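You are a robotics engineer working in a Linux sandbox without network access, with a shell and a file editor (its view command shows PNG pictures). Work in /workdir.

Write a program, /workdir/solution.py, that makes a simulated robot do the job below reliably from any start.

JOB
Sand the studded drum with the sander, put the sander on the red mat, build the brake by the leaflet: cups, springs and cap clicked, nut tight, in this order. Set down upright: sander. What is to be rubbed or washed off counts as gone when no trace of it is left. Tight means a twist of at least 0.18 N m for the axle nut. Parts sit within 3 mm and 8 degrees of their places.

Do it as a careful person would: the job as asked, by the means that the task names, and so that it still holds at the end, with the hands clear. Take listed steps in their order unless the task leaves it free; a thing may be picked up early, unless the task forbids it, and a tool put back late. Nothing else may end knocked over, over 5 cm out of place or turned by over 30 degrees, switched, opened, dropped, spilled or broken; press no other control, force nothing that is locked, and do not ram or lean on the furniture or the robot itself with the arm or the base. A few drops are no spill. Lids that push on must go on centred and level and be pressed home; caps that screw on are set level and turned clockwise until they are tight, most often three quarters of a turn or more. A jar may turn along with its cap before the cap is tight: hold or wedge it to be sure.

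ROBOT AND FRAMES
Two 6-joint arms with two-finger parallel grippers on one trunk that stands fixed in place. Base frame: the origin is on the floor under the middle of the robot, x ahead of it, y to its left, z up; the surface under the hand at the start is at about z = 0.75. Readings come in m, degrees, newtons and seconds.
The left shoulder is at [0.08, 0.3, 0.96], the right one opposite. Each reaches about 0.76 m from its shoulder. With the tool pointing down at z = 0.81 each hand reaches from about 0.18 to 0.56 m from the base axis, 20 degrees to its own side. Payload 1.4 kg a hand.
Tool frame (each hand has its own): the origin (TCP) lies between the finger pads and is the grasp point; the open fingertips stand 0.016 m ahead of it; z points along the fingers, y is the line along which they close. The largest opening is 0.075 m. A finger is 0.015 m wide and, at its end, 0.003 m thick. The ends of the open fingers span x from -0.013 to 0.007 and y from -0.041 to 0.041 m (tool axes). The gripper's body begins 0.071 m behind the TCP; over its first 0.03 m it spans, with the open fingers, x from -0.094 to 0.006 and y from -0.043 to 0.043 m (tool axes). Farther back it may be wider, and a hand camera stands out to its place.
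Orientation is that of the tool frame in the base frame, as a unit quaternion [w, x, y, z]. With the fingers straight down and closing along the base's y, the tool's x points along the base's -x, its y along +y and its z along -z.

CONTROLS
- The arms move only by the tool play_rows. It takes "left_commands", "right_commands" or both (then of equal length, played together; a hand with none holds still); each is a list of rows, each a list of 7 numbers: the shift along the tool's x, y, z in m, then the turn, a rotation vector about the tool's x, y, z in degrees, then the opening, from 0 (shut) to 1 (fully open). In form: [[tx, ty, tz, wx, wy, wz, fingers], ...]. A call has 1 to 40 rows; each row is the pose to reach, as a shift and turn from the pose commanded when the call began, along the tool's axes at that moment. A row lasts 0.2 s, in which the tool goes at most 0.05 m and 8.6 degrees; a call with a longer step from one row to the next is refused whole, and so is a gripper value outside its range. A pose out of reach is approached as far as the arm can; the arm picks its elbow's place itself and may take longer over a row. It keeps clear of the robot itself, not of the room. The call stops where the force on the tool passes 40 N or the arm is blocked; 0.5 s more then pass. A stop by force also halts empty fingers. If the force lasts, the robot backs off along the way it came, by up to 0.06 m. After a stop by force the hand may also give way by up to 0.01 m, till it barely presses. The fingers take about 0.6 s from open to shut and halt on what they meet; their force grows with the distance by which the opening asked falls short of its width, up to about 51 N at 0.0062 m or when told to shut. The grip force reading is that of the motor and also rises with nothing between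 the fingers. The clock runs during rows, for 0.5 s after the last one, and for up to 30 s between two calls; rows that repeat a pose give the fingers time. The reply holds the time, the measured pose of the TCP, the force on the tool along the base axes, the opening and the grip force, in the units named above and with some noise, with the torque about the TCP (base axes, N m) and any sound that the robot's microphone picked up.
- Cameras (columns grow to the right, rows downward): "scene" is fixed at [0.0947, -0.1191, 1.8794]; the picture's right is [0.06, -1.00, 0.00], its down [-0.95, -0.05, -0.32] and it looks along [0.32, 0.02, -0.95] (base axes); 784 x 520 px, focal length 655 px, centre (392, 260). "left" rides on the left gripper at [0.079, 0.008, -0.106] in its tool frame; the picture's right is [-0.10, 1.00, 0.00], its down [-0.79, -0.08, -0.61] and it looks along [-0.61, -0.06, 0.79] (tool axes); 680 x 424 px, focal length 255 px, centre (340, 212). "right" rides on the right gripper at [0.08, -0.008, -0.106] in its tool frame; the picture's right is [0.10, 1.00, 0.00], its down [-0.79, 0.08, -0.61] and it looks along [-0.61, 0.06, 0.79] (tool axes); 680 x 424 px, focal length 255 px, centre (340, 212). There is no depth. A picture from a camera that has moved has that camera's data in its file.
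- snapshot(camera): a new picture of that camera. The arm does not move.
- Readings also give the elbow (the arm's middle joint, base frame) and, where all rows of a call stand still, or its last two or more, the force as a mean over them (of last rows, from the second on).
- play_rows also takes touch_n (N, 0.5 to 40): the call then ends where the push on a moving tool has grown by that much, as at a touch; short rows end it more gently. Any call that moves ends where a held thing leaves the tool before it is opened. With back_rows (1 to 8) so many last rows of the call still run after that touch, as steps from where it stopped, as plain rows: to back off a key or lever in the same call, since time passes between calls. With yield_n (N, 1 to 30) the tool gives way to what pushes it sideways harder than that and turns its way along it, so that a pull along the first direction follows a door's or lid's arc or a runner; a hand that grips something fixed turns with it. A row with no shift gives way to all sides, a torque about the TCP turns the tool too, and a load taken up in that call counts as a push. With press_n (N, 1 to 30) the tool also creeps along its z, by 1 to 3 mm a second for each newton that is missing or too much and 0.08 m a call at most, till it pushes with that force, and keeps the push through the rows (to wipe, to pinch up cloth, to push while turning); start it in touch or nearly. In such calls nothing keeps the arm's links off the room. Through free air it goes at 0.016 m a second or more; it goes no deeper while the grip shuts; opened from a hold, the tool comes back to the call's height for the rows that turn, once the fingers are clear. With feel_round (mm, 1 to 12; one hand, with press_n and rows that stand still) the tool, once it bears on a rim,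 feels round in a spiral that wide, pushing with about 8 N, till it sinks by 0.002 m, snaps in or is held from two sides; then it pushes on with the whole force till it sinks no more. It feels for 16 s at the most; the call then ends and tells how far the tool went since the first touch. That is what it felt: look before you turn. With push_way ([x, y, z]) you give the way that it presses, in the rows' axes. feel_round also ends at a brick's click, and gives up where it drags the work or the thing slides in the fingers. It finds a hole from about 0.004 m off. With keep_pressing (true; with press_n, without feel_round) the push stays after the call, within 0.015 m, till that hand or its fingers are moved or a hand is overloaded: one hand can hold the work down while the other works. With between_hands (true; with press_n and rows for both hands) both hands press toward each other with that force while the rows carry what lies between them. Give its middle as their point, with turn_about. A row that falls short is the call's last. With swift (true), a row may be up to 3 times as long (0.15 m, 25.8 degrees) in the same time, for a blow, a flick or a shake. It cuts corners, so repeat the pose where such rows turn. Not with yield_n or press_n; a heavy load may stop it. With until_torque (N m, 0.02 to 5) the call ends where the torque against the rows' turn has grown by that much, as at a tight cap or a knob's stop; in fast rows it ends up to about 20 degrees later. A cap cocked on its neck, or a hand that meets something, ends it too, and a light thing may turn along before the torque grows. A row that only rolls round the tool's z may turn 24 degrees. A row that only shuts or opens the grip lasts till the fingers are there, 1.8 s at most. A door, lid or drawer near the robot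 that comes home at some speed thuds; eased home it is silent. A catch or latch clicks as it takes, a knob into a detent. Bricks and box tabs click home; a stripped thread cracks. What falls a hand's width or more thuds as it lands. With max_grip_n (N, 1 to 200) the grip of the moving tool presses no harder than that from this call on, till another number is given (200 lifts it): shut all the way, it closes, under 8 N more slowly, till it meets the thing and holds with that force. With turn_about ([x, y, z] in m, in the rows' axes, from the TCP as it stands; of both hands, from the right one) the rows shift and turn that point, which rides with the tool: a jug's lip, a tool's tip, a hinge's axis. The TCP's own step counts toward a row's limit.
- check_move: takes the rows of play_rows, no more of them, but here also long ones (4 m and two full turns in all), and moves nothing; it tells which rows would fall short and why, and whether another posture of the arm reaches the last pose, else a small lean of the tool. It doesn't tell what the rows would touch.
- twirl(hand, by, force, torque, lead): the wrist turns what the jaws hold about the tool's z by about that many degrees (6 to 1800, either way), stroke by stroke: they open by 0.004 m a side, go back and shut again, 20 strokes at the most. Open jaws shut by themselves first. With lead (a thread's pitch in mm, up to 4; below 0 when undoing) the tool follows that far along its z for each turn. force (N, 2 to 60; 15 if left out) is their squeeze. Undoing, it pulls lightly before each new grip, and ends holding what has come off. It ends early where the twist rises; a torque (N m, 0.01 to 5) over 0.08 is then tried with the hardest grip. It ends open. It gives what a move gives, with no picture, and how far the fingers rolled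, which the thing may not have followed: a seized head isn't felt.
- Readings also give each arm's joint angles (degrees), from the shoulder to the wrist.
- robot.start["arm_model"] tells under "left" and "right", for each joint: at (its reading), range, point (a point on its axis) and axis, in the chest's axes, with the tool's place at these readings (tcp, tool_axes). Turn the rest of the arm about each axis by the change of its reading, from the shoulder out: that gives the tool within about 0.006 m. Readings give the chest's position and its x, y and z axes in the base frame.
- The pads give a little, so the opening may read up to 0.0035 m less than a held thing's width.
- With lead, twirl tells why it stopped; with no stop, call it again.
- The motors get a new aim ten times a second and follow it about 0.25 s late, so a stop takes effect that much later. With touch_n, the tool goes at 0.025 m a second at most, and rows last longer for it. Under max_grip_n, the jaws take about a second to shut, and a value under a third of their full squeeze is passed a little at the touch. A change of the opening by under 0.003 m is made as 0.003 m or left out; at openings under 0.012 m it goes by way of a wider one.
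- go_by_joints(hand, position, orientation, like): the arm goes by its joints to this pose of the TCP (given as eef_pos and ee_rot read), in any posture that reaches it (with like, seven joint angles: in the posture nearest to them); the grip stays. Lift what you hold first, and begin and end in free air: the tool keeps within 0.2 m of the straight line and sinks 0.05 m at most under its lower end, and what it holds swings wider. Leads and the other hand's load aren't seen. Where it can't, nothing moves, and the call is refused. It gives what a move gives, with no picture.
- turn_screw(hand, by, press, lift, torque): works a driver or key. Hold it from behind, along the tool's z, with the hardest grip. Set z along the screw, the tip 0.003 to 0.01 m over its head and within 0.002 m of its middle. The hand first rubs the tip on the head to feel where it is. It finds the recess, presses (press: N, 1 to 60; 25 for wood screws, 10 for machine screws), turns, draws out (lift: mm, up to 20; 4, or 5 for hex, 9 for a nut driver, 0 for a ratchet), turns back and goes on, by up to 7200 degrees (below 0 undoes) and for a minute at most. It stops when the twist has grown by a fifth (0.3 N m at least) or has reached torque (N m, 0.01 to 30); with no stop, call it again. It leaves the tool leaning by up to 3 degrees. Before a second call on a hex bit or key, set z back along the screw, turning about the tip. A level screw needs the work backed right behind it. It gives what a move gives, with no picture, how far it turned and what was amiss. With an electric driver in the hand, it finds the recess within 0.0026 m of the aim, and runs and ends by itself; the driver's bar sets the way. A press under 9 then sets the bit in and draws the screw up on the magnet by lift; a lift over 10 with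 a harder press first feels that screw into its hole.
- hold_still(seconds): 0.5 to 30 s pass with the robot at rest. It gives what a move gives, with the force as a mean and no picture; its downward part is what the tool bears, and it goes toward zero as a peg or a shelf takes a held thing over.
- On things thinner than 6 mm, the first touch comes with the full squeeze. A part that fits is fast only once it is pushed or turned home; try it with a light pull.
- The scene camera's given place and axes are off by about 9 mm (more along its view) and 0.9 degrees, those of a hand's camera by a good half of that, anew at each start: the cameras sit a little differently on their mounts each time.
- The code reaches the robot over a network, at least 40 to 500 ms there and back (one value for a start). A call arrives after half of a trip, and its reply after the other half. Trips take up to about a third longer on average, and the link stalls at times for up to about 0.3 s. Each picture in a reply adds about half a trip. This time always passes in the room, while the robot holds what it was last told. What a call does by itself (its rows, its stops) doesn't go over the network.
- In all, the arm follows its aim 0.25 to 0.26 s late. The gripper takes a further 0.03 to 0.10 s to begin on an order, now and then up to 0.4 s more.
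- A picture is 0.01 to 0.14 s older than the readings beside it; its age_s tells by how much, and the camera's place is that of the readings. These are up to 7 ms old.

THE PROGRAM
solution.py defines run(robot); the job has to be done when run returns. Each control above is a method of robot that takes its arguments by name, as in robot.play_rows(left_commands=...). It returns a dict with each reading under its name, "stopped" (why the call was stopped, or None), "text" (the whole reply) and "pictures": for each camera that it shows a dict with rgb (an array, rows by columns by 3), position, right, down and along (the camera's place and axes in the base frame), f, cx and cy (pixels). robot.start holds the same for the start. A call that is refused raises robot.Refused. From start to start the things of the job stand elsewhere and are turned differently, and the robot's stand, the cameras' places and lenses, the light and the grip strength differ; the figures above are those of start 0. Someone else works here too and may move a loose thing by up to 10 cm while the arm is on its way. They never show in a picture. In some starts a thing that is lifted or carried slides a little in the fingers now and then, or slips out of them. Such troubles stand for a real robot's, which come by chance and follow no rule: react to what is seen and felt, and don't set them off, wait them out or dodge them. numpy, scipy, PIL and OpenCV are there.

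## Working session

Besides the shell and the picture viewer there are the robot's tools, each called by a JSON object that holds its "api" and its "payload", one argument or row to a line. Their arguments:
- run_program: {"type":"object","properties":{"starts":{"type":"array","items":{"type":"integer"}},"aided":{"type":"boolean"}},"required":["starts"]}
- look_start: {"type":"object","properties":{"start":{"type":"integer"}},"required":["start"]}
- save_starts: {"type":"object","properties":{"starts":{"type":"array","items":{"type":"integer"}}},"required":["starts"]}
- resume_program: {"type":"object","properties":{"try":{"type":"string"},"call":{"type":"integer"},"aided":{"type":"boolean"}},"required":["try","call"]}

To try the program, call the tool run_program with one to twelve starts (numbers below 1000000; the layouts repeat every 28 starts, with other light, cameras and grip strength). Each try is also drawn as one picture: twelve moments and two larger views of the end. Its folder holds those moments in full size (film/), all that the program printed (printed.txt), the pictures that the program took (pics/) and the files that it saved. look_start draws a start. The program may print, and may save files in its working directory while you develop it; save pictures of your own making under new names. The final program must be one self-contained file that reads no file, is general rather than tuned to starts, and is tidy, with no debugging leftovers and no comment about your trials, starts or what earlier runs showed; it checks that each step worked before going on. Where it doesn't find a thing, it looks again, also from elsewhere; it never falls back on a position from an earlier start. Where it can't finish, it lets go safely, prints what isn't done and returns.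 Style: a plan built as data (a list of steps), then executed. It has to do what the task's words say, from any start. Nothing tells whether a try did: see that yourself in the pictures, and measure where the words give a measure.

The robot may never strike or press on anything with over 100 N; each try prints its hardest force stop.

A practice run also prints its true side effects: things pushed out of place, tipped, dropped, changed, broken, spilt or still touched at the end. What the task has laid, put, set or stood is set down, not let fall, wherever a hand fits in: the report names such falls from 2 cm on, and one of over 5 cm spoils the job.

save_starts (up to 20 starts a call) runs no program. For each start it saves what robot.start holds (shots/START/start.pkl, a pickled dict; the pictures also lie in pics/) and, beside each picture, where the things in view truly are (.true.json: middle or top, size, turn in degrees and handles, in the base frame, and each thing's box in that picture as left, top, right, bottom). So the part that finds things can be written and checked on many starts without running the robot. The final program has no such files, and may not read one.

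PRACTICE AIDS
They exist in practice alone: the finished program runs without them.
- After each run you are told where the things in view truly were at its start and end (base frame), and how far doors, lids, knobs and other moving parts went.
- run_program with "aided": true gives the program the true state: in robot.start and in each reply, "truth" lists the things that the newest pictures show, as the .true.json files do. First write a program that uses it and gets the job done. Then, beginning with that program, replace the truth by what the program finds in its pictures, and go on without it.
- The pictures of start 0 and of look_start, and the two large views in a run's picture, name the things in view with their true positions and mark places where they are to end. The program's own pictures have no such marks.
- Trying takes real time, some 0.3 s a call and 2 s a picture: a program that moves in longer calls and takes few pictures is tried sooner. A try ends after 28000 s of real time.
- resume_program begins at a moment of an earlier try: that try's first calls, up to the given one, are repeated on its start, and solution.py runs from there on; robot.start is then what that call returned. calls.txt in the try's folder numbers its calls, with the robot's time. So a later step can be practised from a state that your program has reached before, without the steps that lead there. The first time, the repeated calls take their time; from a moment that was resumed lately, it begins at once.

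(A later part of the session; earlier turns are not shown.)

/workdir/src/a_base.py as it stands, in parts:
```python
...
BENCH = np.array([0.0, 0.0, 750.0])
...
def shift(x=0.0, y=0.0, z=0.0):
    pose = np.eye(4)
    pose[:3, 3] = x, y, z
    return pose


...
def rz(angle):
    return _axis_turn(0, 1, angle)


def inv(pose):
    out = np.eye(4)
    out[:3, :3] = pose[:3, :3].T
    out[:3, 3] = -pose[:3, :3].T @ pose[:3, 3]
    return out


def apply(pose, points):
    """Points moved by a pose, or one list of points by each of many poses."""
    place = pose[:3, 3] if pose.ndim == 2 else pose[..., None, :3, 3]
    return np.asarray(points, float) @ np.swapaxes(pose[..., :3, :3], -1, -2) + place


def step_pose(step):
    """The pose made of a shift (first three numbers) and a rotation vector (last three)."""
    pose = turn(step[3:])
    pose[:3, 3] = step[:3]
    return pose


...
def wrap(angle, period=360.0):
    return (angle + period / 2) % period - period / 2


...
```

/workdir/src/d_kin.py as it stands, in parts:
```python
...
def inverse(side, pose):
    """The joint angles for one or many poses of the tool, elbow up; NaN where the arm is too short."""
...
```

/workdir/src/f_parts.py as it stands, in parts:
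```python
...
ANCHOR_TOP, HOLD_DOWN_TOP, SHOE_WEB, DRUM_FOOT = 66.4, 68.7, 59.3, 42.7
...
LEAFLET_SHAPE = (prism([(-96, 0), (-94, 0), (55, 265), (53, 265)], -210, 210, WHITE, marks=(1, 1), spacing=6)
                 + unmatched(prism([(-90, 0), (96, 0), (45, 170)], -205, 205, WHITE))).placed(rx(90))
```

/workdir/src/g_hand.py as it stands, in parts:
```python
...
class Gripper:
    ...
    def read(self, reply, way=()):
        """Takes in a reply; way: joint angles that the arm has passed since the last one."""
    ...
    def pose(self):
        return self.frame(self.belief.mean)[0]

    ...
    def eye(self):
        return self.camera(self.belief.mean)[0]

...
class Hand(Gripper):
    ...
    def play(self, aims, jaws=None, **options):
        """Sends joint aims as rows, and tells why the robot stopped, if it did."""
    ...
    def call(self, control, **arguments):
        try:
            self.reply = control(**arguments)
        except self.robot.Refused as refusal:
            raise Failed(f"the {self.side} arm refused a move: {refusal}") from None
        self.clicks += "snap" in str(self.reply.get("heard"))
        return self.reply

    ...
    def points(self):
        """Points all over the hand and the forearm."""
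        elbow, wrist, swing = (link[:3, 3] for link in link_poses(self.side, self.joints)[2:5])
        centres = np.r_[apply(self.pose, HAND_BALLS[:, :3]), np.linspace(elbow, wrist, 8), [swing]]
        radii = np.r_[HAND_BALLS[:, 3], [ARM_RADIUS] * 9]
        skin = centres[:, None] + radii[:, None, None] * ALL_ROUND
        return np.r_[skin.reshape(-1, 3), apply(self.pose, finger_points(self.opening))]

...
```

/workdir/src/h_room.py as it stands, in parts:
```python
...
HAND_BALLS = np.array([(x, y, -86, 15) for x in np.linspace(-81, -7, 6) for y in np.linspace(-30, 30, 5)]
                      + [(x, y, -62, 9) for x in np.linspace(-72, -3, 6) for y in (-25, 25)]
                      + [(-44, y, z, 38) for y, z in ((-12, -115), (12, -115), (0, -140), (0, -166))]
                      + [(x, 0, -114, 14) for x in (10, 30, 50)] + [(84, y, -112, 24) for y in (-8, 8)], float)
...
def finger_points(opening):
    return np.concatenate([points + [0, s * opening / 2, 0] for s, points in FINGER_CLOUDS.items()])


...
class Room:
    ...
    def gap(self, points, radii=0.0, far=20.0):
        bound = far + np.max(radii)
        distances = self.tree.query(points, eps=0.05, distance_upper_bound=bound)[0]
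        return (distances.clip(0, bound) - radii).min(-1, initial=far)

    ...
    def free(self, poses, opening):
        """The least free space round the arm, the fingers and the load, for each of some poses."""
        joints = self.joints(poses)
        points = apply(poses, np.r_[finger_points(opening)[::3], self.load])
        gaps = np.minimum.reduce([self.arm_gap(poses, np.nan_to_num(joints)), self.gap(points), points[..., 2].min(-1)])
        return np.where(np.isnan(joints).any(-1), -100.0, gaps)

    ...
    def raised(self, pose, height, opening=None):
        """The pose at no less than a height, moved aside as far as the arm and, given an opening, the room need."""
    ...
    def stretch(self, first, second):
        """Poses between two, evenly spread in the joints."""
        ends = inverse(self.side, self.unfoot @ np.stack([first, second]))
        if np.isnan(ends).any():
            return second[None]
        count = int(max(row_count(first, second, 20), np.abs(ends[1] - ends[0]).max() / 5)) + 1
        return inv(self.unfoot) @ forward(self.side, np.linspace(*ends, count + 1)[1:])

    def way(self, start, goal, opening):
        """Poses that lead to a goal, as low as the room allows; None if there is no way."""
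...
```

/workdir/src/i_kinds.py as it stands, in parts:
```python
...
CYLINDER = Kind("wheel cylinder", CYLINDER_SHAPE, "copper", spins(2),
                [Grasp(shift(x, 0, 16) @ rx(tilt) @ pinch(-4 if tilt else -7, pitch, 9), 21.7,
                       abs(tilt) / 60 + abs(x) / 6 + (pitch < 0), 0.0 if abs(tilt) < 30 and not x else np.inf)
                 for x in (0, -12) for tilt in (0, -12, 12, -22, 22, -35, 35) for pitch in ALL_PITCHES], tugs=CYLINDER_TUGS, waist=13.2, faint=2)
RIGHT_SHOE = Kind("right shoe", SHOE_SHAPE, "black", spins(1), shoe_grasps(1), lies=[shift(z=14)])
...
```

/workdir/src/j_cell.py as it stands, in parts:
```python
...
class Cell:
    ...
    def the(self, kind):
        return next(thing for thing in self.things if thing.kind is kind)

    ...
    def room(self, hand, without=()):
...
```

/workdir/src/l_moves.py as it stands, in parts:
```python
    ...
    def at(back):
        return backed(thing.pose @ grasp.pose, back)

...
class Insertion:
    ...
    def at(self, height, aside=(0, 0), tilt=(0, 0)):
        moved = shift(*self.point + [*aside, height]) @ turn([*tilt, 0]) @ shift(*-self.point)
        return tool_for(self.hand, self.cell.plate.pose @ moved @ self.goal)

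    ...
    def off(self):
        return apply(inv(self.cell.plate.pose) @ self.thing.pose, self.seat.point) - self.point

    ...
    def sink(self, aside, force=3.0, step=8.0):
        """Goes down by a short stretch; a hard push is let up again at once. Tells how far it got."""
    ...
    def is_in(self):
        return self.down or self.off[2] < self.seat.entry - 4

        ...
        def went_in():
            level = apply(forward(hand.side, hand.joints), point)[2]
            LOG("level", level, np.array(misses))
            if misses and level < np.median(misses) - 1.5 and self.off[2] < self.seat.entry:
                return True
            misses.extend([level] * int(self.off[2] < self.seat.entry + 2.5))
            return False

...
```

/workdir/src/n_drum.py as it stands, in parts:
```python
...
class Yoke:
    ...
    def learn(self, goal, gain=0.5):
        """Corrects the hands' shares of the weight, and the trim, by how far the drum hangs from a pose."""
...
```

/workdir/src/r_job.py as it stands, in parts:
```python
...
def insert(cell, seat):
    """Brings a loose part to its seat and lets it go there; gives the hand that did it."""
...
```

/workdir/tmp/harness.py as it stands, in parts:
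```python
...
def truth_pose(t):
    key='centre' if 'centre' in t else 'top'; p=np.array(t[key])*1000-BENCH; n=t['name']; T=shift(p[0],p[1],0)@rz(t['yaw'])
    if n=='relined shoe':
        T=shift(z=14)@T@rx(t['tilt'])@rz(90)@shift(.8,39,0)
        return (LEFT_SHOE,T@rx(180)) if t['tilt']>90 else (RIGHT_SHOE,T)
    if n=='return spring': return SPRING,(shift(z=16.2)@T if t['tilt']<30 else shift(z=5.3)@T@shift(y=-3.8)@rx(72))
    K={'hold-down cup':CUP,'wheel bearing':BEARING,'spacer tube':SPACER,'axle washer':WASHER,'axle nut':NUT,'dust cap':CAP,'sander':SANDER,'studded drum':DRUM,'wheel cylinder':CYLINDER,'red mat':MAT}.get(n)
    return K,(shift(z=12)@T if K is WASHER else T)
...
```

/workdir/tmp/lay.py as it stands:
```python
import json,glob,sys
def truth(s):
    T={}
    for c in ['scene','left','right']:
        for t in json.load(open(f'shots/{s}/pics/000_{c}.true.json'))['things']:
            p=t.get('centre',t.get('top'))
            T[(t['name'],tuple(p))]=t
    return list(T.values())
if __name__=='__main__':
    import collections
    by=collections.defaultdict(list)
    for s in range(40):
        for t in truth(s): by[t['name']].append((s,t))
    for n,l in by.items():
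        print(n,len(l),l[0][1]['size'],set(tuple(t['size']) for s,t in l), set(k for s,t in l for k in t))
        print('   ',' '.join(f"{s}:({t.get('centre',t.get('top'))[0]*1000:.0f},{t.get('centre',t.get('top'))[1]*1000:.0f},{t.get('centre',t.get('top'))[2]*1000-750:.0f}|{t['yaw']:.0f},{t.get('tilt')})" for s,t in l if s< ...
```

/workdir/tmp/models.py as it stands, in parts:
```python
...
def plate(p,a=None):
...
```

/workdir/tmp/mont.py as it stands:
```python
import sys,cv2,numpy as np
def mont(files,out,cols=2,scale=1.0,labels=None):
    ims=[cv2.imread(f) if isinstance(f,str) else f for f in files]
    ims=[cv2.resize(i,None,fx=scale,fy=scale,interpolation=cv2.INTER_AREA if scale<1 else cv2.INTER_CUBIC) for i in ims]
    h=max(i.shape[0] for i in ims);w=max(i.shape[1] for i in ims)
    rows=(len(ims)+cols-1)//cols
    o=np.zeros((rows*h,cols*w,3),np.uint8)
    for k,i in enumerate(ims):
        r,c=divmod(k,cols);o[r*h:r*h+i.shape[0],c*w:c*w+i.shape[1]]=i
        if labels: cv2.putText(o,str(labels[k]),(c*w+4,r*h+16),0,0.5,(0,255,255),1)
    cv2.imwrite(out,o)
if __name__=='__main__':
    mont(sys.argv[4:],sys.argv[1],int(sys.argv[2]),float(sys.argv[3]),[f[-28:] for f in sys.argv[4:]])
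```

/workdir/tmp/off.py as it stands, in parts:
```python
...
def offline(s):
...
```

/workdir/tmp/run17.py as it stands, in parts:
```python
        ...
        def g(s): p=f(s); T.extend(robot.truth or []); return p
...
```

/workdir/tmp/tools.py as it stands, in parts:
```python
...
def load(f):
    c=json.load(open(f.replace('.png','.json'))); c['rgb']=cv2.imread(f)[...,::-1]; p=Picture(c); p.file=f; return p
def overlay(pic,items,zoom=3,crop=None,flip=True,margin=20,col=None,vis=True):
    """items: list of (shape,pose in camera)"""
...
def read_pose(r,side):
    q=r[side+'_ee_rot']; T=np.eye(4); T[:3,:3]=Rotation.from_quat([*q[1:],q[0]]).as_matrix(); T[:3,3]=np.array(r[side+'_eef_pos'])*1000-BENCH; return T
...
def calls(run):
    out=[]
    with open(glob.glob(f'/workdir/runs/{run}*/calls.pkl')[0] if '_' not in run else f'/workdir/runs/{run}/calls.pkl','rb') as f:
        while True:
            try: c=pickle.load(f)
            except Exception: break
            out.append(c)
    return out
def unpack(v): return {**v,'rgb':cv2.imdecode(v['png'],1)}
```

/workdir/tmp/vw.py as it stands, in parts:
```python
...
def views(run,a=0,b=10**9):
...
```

```bash
cd /workdir; tmp/e <<'E'
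sub('l_moves','''    """Lowers a held thing to a depth above a pose on the plate."""

''','''    """Lowers a held thing to a depth above a pose on the plate."""

    taps, capture = 24, 1.1   # the most taps, and from how far off one of them goes in

''')
sub('l_moves','''        for attempt in range(24):
            self.tap(asides[chances.argmax()], attempt % 4 == 0)
            if went_in():
                return
            chances *= 1 - 0.7 * np.exp(-np.square(asides - self.off[:2]).sum(1) / 1.2)
''','''        for attempt in range(self.taps):
            aim = asides[chances.argmax()]
            self.tap(aim, attempt % 4 == 0)
            if went_in():
                return
            for place, sureness in ((self.off[:2], 0.7), (aim, 0.25)):
                chances *= 1 - sureness * np.exp(-np.square((asides - place) / self.capture).sum(1))
''')
sub('n_drum','''    """The insertion of the drum, which hangs in the yoke."""

''','''    """The insertion of the drum, which hangs in the yoke."""

    taps, capture = 45, 1.8

''')
sub('n_drum','''        return np.eye(2) / 2.5
''','''        return np.eye(2) / 3

    def tap(self, aside, look):
        """Once the drum has met the spacer, it is rubbed about on it."""
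        if self.off[2] > self.seat.entry + 3:
            return super().tap(aside, look)
        for _ in range(2):
            self.hand.learn(self.at(self.off[2], aside))
            while not self.is_in() and self.sink(aside, step=5) > 1.5:
                pass
''')
cut('g_hand','''        self.read(self.call(self.robot.go_by_joints''','''        self.synced = not self.reply''','''        try:
            self.read(self.call(self.robot.go_by_joints, hand=self.side, position=((pose[:3, 3] + BENCH) / 1000).tolist(),
                                orientation=quaternion.tolist(), like=np.insert(aim, 2, 0).tolist()))
        except Failed:
            return self.play([aim])
''')
E
a=$(grep "STEP 4" runs/061_start10/log.txt | sed -E 's/^\[([0-9]+)\].*/\1/'); tmp/lg 061_10 $a 9999 "" 170 | head -44;  tmp/lg 061_14 0 999 "seek|plate " 170 | head
```

```text
[240] look l plate:0.67/549 cylinder:0.69/136 f0.81 s5.0 
[240] sits True [0.9 -0.5 0.8] T[551,70,59]/-90/0
[240] saved before 4 240
[240] STEP 4 lay the right shoe on its pins t 601.1 cpu 59.6
[240] route right shoe 2.5 5 l58@[321 134 14]:0.1 l58@[287 188 14]:0.3 r50@[287 188 14]:0.0 r50@[512 68 59]:0.1
[242] look l right shoe:0.69/420 f0.65 s1.8 
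[244] look l right shoe:0.66/373 f0.49 s1.6 
[247] took right shoe left off [1.7 -0.1 -0.4 0.1 0.8 -0.1] opening 4.8 [1 1 2.]
[249] look l right shoe:0.61/306 f0.52 s2.0 
[249] route right shoe 2.4 1 l1@[327 131 51]:0.0 l1@[287 188 14]:0.4 r50@[287 188 14]:0.0 r50@[512 68 59]:0.1
[251] look l right shoe:0.60/306 f0.54 s1.7 
[254] down [1.4 -2.3 0.4] [-1.8 0.4 3.9]
[258] look l right shoe:0.66/375 f0.67 s1.8 
[258] route right shoe 0.3 1 r50@[288 185 14]:0.2 r50@[512 68 59]:0.1
[262] look r right shoe:0.55/431 f0.79 s3.5 
[264] look r right shoe:0.57/442 f0.71 s6.1 
[270] took right shoe right off [-0.9 -0.6 -0.8 0 -0.2 0.2] opening 5.1 [0.9 -1.3 0.1]
[272] look r right shoe:0.48/349 f0.74 s1.9 
[272] route right shoe 0.1 1 r1@[283 174 42]:0.0 r1@[512 68 59]:0.1
[274] look r plate:0.59/438 right shoe:0.62/347 f0.74 s11.8 BAD
[274] look r right shoe:0.62/348 plate:0.59/438 f0.74 s11.8 BAD
[280] look r plate:0.60/463 right shoe:0.62/345 f0.71 s12.6 BAD
[280] look r right shoe:0.62/345 plate:0.60/464 f0.71 s12.6 BAD
[285] sink [0 0.] 3.0 [-45.7 53.3 29.5] [7.5 5.5 8.5] [-13.5 7.5 11.6] T[441,90,91]/-81/9 
[291] sink [0 0.] 3.0 [-45.1 52.2 28.9] [7.3 5.8 8.3] [-18 8.2 14.2] T[441,90,91]/-81/9 
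[297] sink [0 0.] 3.0 [-44.4 51.4 28.7] [7.4 6 8.4] [-22.6 5.8 15.8] T[441,90,92]/-81/9 
[303] sink [0 0.] 3.0 [-44.3 51.6 28.5] [8.4 6.4 8.7] [-27 7.7 18.9] T[440,91,92]/-81/11 
[305] look r plate:0.16/472 right shoe:0.63/345 f0.67 s5.6 BAD
[305] look r right shoe:0.63/343 plate:0.16/472 f0.67 s5.6 BAD
[310] sink [0 0.] 3.0 [-64.4 42.7 27.5] [8.7 13.9 8.7] [-4.5 -2.5 3.8] T[428,73,88]/-82/16 stopped in row 5 (right hand): the force
[316] sink [0 0.] 3.0 [-52.1 20.9 6.4] [6.5 13 7.1] [-23.5 5.3 23 ] T[427,54,72]/-66/18 
[317] sink [-31.3 12.6] 3.0 [-54.1 22.2 5.3] [5.6 8.9 5.4] [-18.1 2.7 26.3] T[426,54,72]/-66/17 
[318] sink [-32.5 13.3] 6.0 [-54.2 22.6 5.3] [5.6 8.2 5.5] [-20 1.5 25.7] T[427,54,72]/-66/17 
[319] look r plate:0.14/478 right shoe:0.22/362 f0.73 s4.9 BAD
[319] look r right shoe:0.30/405 plate:0.14/475 f0.73 s6.5 BAD
[320] sink [-32.5 13.6] 9.0 [-54.2 22.6 5.3] [5.6 7.8 5.4] [-21.4 -0.2 25.1] T[427,54,72]/-66/17 
[321] look r plate:0.36/467 right shoe:0.22/369 f0.73 s12.4 BAD
[321] look r right shoe:0.31/415 plate:0.24/465 f0.73 s10.9 BAD
[322] sink [-32.5 13.5] 12.0 [-71 29.7 13.7] [8.4 11.5 8.6] [-4.6 -1.1 2.2] T[422,64,73]/-80/12 stopped in row 3 (right hand): the force
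[323] sink [-42.6 17.8] 15.0 [-74.7 32 14.9] [9 11.6 4.6] [0.1 -0.2 5.9] T[420,65,74]/-84/14 stopped in row 4 (right hand): the force
[324] sink [-44.8 19.2] 18.0 [-75.9 30.5 13.7] [8.8 11.3 4.3] [-2.4 1.1 0.4] T[419,64,73]/-84/12 stopped in row 3 (right hand): the force
[325] sink [-45.5 18.3] 21.0 [-79.5 26.5 12.9] [7.8 12 5.4] [0.4 1.3 1.8] T[417,61,70]/-83/12 stopped in row 3 (right hand): the force
[326] sink [-47.7 15.9] 24.0 [-80.5 24.6 13.9] [7.6 11.6 3.7] [-2.7 0.8 -0.1] T[417,59,70]/-84/11 stopped in row 3 (right hand): the force
[327] sink [-48.3 14.7] 27.0 [-83.6 24.1 11.4] [8.1 12.1 2.5] [-0.4 0.9 4.7] T[416,56,69]/-85/12 stopped in row 3 (right hand): the force
[14] plate 1.7 [551.7 123.2 -0.1 0 -0 -0.4] [(0.36,0.66),(0.25,0.59),(0.25,0.16)]
[43] seek 0 leaflet 1.00 [274 -51 -0.] [(0.47,0.26),(0.34,0.24),(0.3,0.17)]
[49] seek 1 leaflet 1.04 [243.9 -43.5 -0.1] [(0.5,0.27),(0.33,0.26)]
[55] seek 2 leaflet 1.13 [259.5 -56.2 -0 ] [(0.51,0.31),(0.34,0.25)]
[61] seek 3 leaflet 1.14 [254.7 -60 -0 ] [(0.52,0.31),(0.34,0.25)]
[61] FAILED find the things the leaflet is nowhere to be seen survey:2621 seek:2539
[73] plate 1.7 [550.3 120.4 -0 0 -0 -0.2] [(0.38,0.67),(0.28,0.17),(0.24,0.17)]
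[102] seek 0 leaflet 0.93 [250.1 -69.6 -0 ] [(0.47,0.23),(0.34,0.22),(0.3,0.17)]
[108] seek 1 leaflet 1.27 [312.6 -185.7 0.1] [(0.34,0.47),(0.51,0.27)]
[114] seek 2 leaflet 1.27 [301.9 -182.8 0.1] [(0.34,0.46),(0.52,0.31)]
```

```bash
cd /workdir; python - <<'E'
import sys; sys.path.insert(0,'tmp')
from tools import *
k=0; ims=[]
for n,kw,r in calls('061_start10'):
    if n in('overlay','view','start'): continue
    k+=1
    if 270<=k<=276 and n=='play_rows':
        c=kw['right_commands']; print(k,len(c),read_pose(r,'right')[:3,3].round(),np.delete(r['right_joint angles'],2),r['right_ft_force'],r['stopped'],[(t['centre'],t['yaw'],t['tilt']) for t in r.get('truth') or [] if 'shoe' in t['name']])
        if k==273: print((np.array(c)[::3,:6]*[1e3,1e3,1e3,1,1,1]).round())
    if k in (272,274): ims.append(unpack(r['pictures']['right'])['rgb'][::-1,::-1,::-1])
for n,kw,r in calls('061_start14'):
    if n=='snapshot' and 'scene' in r['pictures']: sc=r
    if n=='snapshot' and 'left' in r['pictures'] and len(ims)<3 and any('leaflet' in t['name'] for t in r.get('truth',[])) and r['clock']>110: ims.append(unpack(r['pictures']['left'])['rgb'][::-1,::-1,::-1])
ims.append(cv2.resize(unpack(sc['pictures']['scene'])['rgb'][...,::-1],(680,424))); print([(t['name'],t.get('centre'),t.get('yaw'),t.get('size')) for t in sc['truth'] if 'leaf' in t['name']])
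mont([cv2.resize(i,(544,339)) for i in ims],'tmp/m1.png',2)
E
```

```text
270 1 [342. 157.  33.] [ 57.3  55.4  69.6  29.7  82.2 -17.4] [0.9, -1.3, 0.1] None [([0.46, 0.442, 0.764], 104.0, 180), ([0.307, 0.163, 0.764], -28.0, 0)]
271 3 [337. 151.  57.] [ 57.3  53.1  67.6  36.1  82.1 -17.6] [-0.4, -1.1, -3.4] None [([0.46, 0.442, 0.764], 104.0, 180), ([0.301, 0.156, 0.788], -28.0, 2)]
273 26 [467.  54. 125.] [39.9 51.1 55.9 48.4 91.4 19.4] [-5.4, 9.0, 1.5] None [([0.46, 0.442, 0.764], 104.0, 180), ([0.443, 0.092, 0.865], -81.0, 10)]
[[   1.    0.   -6.   -1.    2.    0.]
 [ -24.   -3.  -47.   -1.    3.    0.]
 [ -40.   -1.  -95.   -2.    4.    0.]
 [ -28.  -37. -119.    5.    5.   11.]
 [  -3.  -89. -129.   13.    6.   27.]
 [  25. -139. -143.   21.    6.   41.]
 [  58. -185. -158.   30.    5.   56.]
 [  69. -195. -119.   29.    3.   55.]
 [  91. -200.  -81.   29.    3.   55.]]
275 11 [466.  53. 105.] [39.9 52.7 57.3 46.7 91.5 19.3] [-6.7, 9.0, 1.6] None [([0.46, 0.442, 0.764], 104.0, 180), ([0.441, 0.09, 0.844], -81.0, 9)]
276 1 [466.  53. 102.] [39.9 53.  57.4 46.5 91.5 19.2] [-9.0, 7.2, 1.8] None [([0.46, 0.442, 0.764], 104.0, 180), ([0.442, 0.09, 0.842], -81.0, 9)]
[]
```

View /workdir/tmp/m1.png

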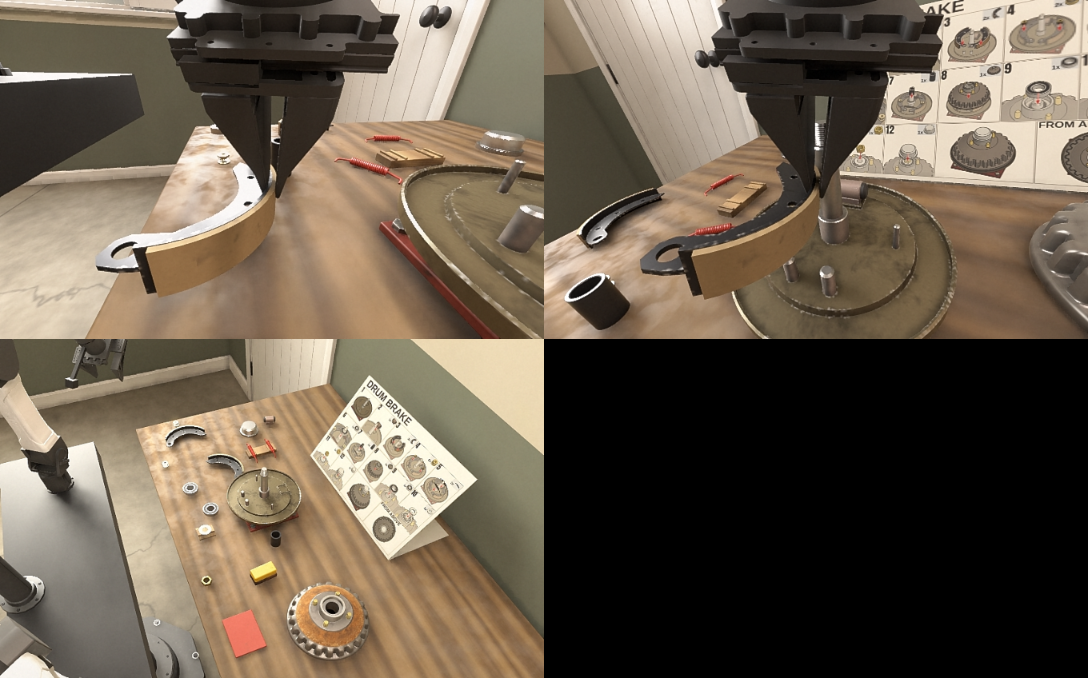

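```bash
cd /workdir; cat tmp/off.py | head -20; python - <<'E'
import sys; sys.path.insert(0,'tmp')
from tools import *
import json
for n in range(28):
    T=json.load(open(f'shots/{n}/pics/'+[f for f in os.listdir(f'shots/{n}/pics') if 'scene' in f and 'true' in f][0]))
    T=T if isinstance(T,list) else T.get('things',T)
    w=[t for t in T if t['name']=='axle washer']; L=[t for t in T if t['name']=='brake leaflet']
    if w and L:
        P=shift(*np.array(w[0]['centre'][:2])*1000)@rz(w[0]['yaw']+90)@shift(180,35)
        print(n,apply(inv(P),np.r_[np.array(L[0]['centre'][:2])*1000,0])[:2].round().astype(int),int(wrap(L[0]['yaw']-w[0]['yaw'])),end='; ')
E
```

```text
from tools import *
import tools
exec(open('tmp/harness.py').read(),globals())
from types import SimpleNamespace as NS
from lay import truth
import re
LEAF=json.load(open('tmp/leaflets.json')) if os.path.exists('tmp/leaflets.json') else {}
def offline(s):
    d=pickle.load(open(f'shots/{s}/start.pkl','rb')); cell=Cell(NS(start=d)); cell.d=d
    for t in truth(s)+(truth(s+28) if s<12 else truth(s-28) if s>=28 else []):
        K,P=truth_pose(t)
        if K and not any(o.kind is K and np.linalg.norm((o.pose-P)[:3,3])<9 for o in cell.things): cell.add(K,P,[.5,.5,.3,.01,.01,.5])
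    W=next(t for t in cell.things if t.kind is WASHER).pose@rz(90); W[2,3]=0
    cell.plate=cell.add(PLATE,W@shift(180,35),[.5]*3+[.01]*3)
    for K,p in FIXTURES.items(): cell.add(K,cell.plate.pose@p,[1]*6)
    if str(s%28) in LEAF: x,y,a=LEAF[str(s%28)]; cell.add(LEAFLET,cell.plate.pose@shift(x,y)@rz(a),[1]*6)
    return cell
LOG=lambda *a: print(*[f'{x:.1f}' if isinstance(x,float) else x for x in a],flush=True)

tools.LOG=LOG
```

```bash
cd /workdir; cat tmp/leaflets.json | tr -d ' \n' | cut -c1-700; echo; python - <<'E'
import sys; sys.path.insert(0,'tmp')
exec(open('tmp/off.py').read())
import __main__
k=0
for n,kw,r in calls('061_start14'):
    if isinstance(r,dict) and any('leaf' in t['name'] for t in r.get('truth') or []): print([(t['centre'],t['yaw']) for t in r['truth'] if 'leaf' in t['name']]); break
cell=offline(10); hand=cell.hands[1]; print(cell.plate.pose[:3,3])
sh=cell.the(RIGHT_SHOE); cy=cell.the(CYLINDER); room=cell.room(hand,[sh,cy])
for n,kw,r in calls('061_start10'):
    if n in('overlay','view','start'): continue
    k+=1
    if k==271: P=read_pose(r,'right')
    if k==273:
        c=np.array(kw['right_commands'])[:,:6]*[1e3,1e3,1e3,1,1,1]; poses=np.array([P@step_pose(x) for x in c])
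        print(poses[10:,:3,3].round().astype(int).tolist()); print(room.free(poses,5).round())
        Q=read_pose(r,'right'); print(room.free(Q[None],5), room.gap(apply(Q,finger_points(5))), room.gap(apply(Q,HAND_BALLS[:,:3]),HAND_BALLS[:,3]), inverse('right',poses[-1]), inverse('right',Q))
E
```

```text
{"0":[245.0,-128.0,-4.0],"1":[274,10,-2],"2":[265,-40,0],"3":[308.0,6.0,-2.0],"4":[263.0,-63.0,-7.0],"5":[274,20,0],"6":[299.0,-114.0,-9.0],"7":[265,-40,0],"8":[282,-81,5],"9":[305,-30,5],"10":[291,-136,4],"11":[265,-40,0],"12":[264.0,-98.0,-3.0],"13":[279,3,3],"14":[265,-40,0],"15":[265,-40,0],"16":[272,-50,-3],"17":[265,-40,0],"18":[265,-40,0],"19":[261,-106,-13],"20":[258.0,-3.0,-2.0],"21":[289.0,-70.0,4.0],"22":[310.0,-11.0,-0.0],"23":[257.0,-106.0,-6.0],"24":[265,-40,0],"25":[269,-138,-7],"26":[272,-19,3],"27":[265,-40,0]}

[495.  70.   0.]
[[383, 107, 177], [398, 94, 177], [412, 81, 176], [426, 67, 176], [440, 53, 176], [453, 39, 176], [466, 24, 177], [478, 8, 177], [490, -7, 177], [496, -5, 162], [499, -4, 149], [501, -4, 137], [503, -5, 124], [505, -7, 110], [504, -9, 93], [504, -9, 93]]
[20. 20. 20. 20. 20. 20. 20. 20. 20. 20. 20. 20. 20. 20. 20. 20. 20. 20. 20. 20. 20. 20. 20. 20. 20. 20.]
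[1.88] 1.397789467576193 20.0 [ 35.55  53.51  58.36  46.71 102.27  18.21] [39.92 51.09 55.93 48.39 91.42 19.46]
```

```bash
cd /workdir; python - <<'E'
import sys; sys.path.insert(0,'tmp')
exec(open('tmp/off.py').read())
k=0
cell=offline(10); hand=cell.hands[1]
sh=cell.the(RIGHT_SHOE); cy=cell.the(CYLINDER); room=cell.room(hand,[sh,cy])
for n,kw,r in calls('061_start10'):
    if n in('overlay','view','start'): continue
    k+=1
    if k==271:
        P=read_pose(r,'right'); t=[t for t in r['truth'] if 'shoe' in t['name']][1]; S=truth_pose({**t,'tilt':0})[1]; S[2,3]=38
        load=apply(inv(P)@S,RIGHT_SHOE.points[::10])
    if k==273:
        c=np.array(kw['right_commands'])[:,:6]*[1e3,1e3,1e3,1,1,1]; poses=np.array([P@step_pose(x) for x in c])
        L=apply(poses,load); print(room.gap(L,far=60).round()); print(L[...,2].min(1).round())
        d=np.hypot(L[...,0]-495,L[...,1]-70); print(d.min(1).round())
        Q=read_pose(r,'right'); print(room.gap(apply(Q,load)), apply(Q,load)[:,2].min())
E
```

```text
[51. 53. 54. 60. 60. 60. 60. 60. 60. 60. 60. 60. 60. 44. 22.  1.  0. 10. 34. 31. 32. 34. 25. 16.  1.  1.]
[ 28.  43.  59.  74.  90. 105. 124. 143. 140. 139. 138. 137. 137. 136. 136. 137. 137. 138. 139. 124. 112. 100.  87.  73.  56.  56.]
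[178. 176. 176. 176. 176. 176. 177. 178. 157. 137. 117.  96.  75.  53.  31.   8.   1.  16.  41.  41.  41.  44.  46.  48.  50.  50.]
0.31423282599042945 92.66278494704441
```

```bash
cd /workdir; python - <<'E'
import sys; sys.path.insert(0,'tmp')
exec(open('tmp/off.py').read())
k=0
cell=offline(10); hand=cell.hands[1]
sh=cell.the(RIGHT_SHOE); cy=cell.the(CYLINDER); room=cell.room(hand,[sh,cy])
for n,kw,r in calls('061_start10'):
    if n in('overlay','view','start'): continue
    k+=1
    if k==271:
        P=read_pose(r,'right'); t=[t for t in r['truth'] if 'shoe' in t['name']][1]; S=truth_pose({**t,'tilt':0})[1]; S[2,3]=38
        room.load=apply(inv(P)@S,RIGHT_SHOE.points[::len(RIGHT_SHOE.points)//250+1]); break
goal=cell.plate.pose@shift(z=SHOE_WEB+31)@inv(S)@P
ends=np.stack([P,goal]); print(goal[:3,3],room.free(ends,5))
for height in np.arange(150,380,25):
    stops=[P,*(room.raised(e,height,5) for e in ends),goal]
    poses=np.concatenate([room.stretch(*p) for p in itertools.pairwise(stops)]); g=room.free(poses,5)
    print(height,[s[:3,3].round().astype(int).tolist() for s in stops[1:3]],g.min().round(),g.argmin(),len(g))
w=room.way(P,goal,5); print(w[:,2,3].max(),room.free(w,5).round())
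E
```

```text
[506.61  -3.63 109.7 ] [20.   13.07]
150 [[337, 151, 150], [507, -4, 150]] 1.0 13 20
175 [[337, 151, 175], [507, -4, 175]] 0.0 14 22
200 [[337, 151, 200], [507, -4, 200]] 10.0 16 27
225 [[323, 147, 225], [494, -12, 225]] 13.0 26 27
250 [[303, 143, 250], [477, -23, 250]] 13.0 30 31
275 [[279, 137, 275], [457, -37, 275]] 13.0 33 34
300 [[240, 128, 300], [423, -59, 300]] 13.0 38 39
325 [[264, 31, 325], [390, -81, 325]] 13.0 37 38
350 [[337, 151, 57], [507, -4, 110]] 0.0 9 14
375 [[337, 151, 57], [507, -4, 110]] 0.0 9 14
232.4 [20. 20. 20. 20. 20. 20. 20. 20. 20. 20. 20. 20. 20. 20. 20. 20. 20. 20. 20. 20. 20. 20. 20. 20. 20. 20. 13.]
```

```bash
cd /workdir; sed -n 1,30p tmp/vw.py | cut -c1-220; python - <<'E'
import sys; sys.path.insert(0,'tmp')
from tools import *
from vw import *
V=views('061_start14',36,61)
V=V[0] if isinstance(V,tuple) else V
pose=shift(551.7,123.2)@shift(254.7,-60)
ims=[]
for v in V[:3]+V[-3:]:
    im=overlay(v.picture,[(LEAFLET_SHAPE,inv(v.eye)@pose)],zoom=1,crop=[0,0,*v.picture.size],flip=v.picture.size[0]<700); ims.append(cv2.resize(im,(480,300)))
mont(ims,'tmp/m1.png',3)
E
```

```text
from tools import *
from types import SimpleNamespace as NS
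exec(open('tmp/harness.py').read().split('def truth_pose')[1].split('def save_state')[0].join(['def truth_pose','']))
LOG=lambda *a:None
def views(run,a=0,b=10**9):
    V=[];last=None;n=0;T=[]
    for name,kw,r in calls(run):
        if name not in('view','overlay','start'): n+=1
        if name=='snapshot': last=r; side=kw['camera']
        if n>b: break
        if n>=a and isinstance(r,dict) and r.get('truth') and name=='snapshot': T+=r['truth']
        if name=='view' and n>=a:
            v=View(Picture(unpack(last['pictures'][side])),kw['eye'],kw['hiders'],kw['doubt']); v.n=n; v.side=side; V.append(v)
    out=[]
    for t in T[::-1]:
        K,P=truth_pose(t)
        if t['name']=='brake leaflet': K=LEAFLET; P=P@rz(90)
        if K and not any(k is K and np.linalg.norm(p[:2,3]-P[:2,3])<8 for k,p in out): out.append((K,P))
    return V,out
def plate_of(tr): return next(p for k,p in tr if k is WASHER)@rz(90)@shift(180,35,-12)
def crops(V,kind,pose,size=200,out='tmp/m1.png',cols=6,r=45):
    ims=[]
    for v in V:
        c=apply(inv(v.eye)@pose,kind.middle)
        if not v.picture.shows(c[None])[0]: continue
        p=v.picture.project(c); R=r*v.picture.focal/c[2]; z=size/(2*R)
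        o=cv2.warpAffine(v.picture.rgb[...,::-1].copy(),np.array([[1/z,0,p[0]-R],[0,1/z,p[1]-R]]),(size,size),flags=cv2.INTER_CUBIC|cv2.WARP_INVERSE_MAP)
        cv2.putText(o,f'{v.n}{v.side[0]} {R:.0f}',(3,14),0,.5,(0,255,255),1); ims.append(o)
    mont(ims[:18],out,min(cols,len(ims)))
```

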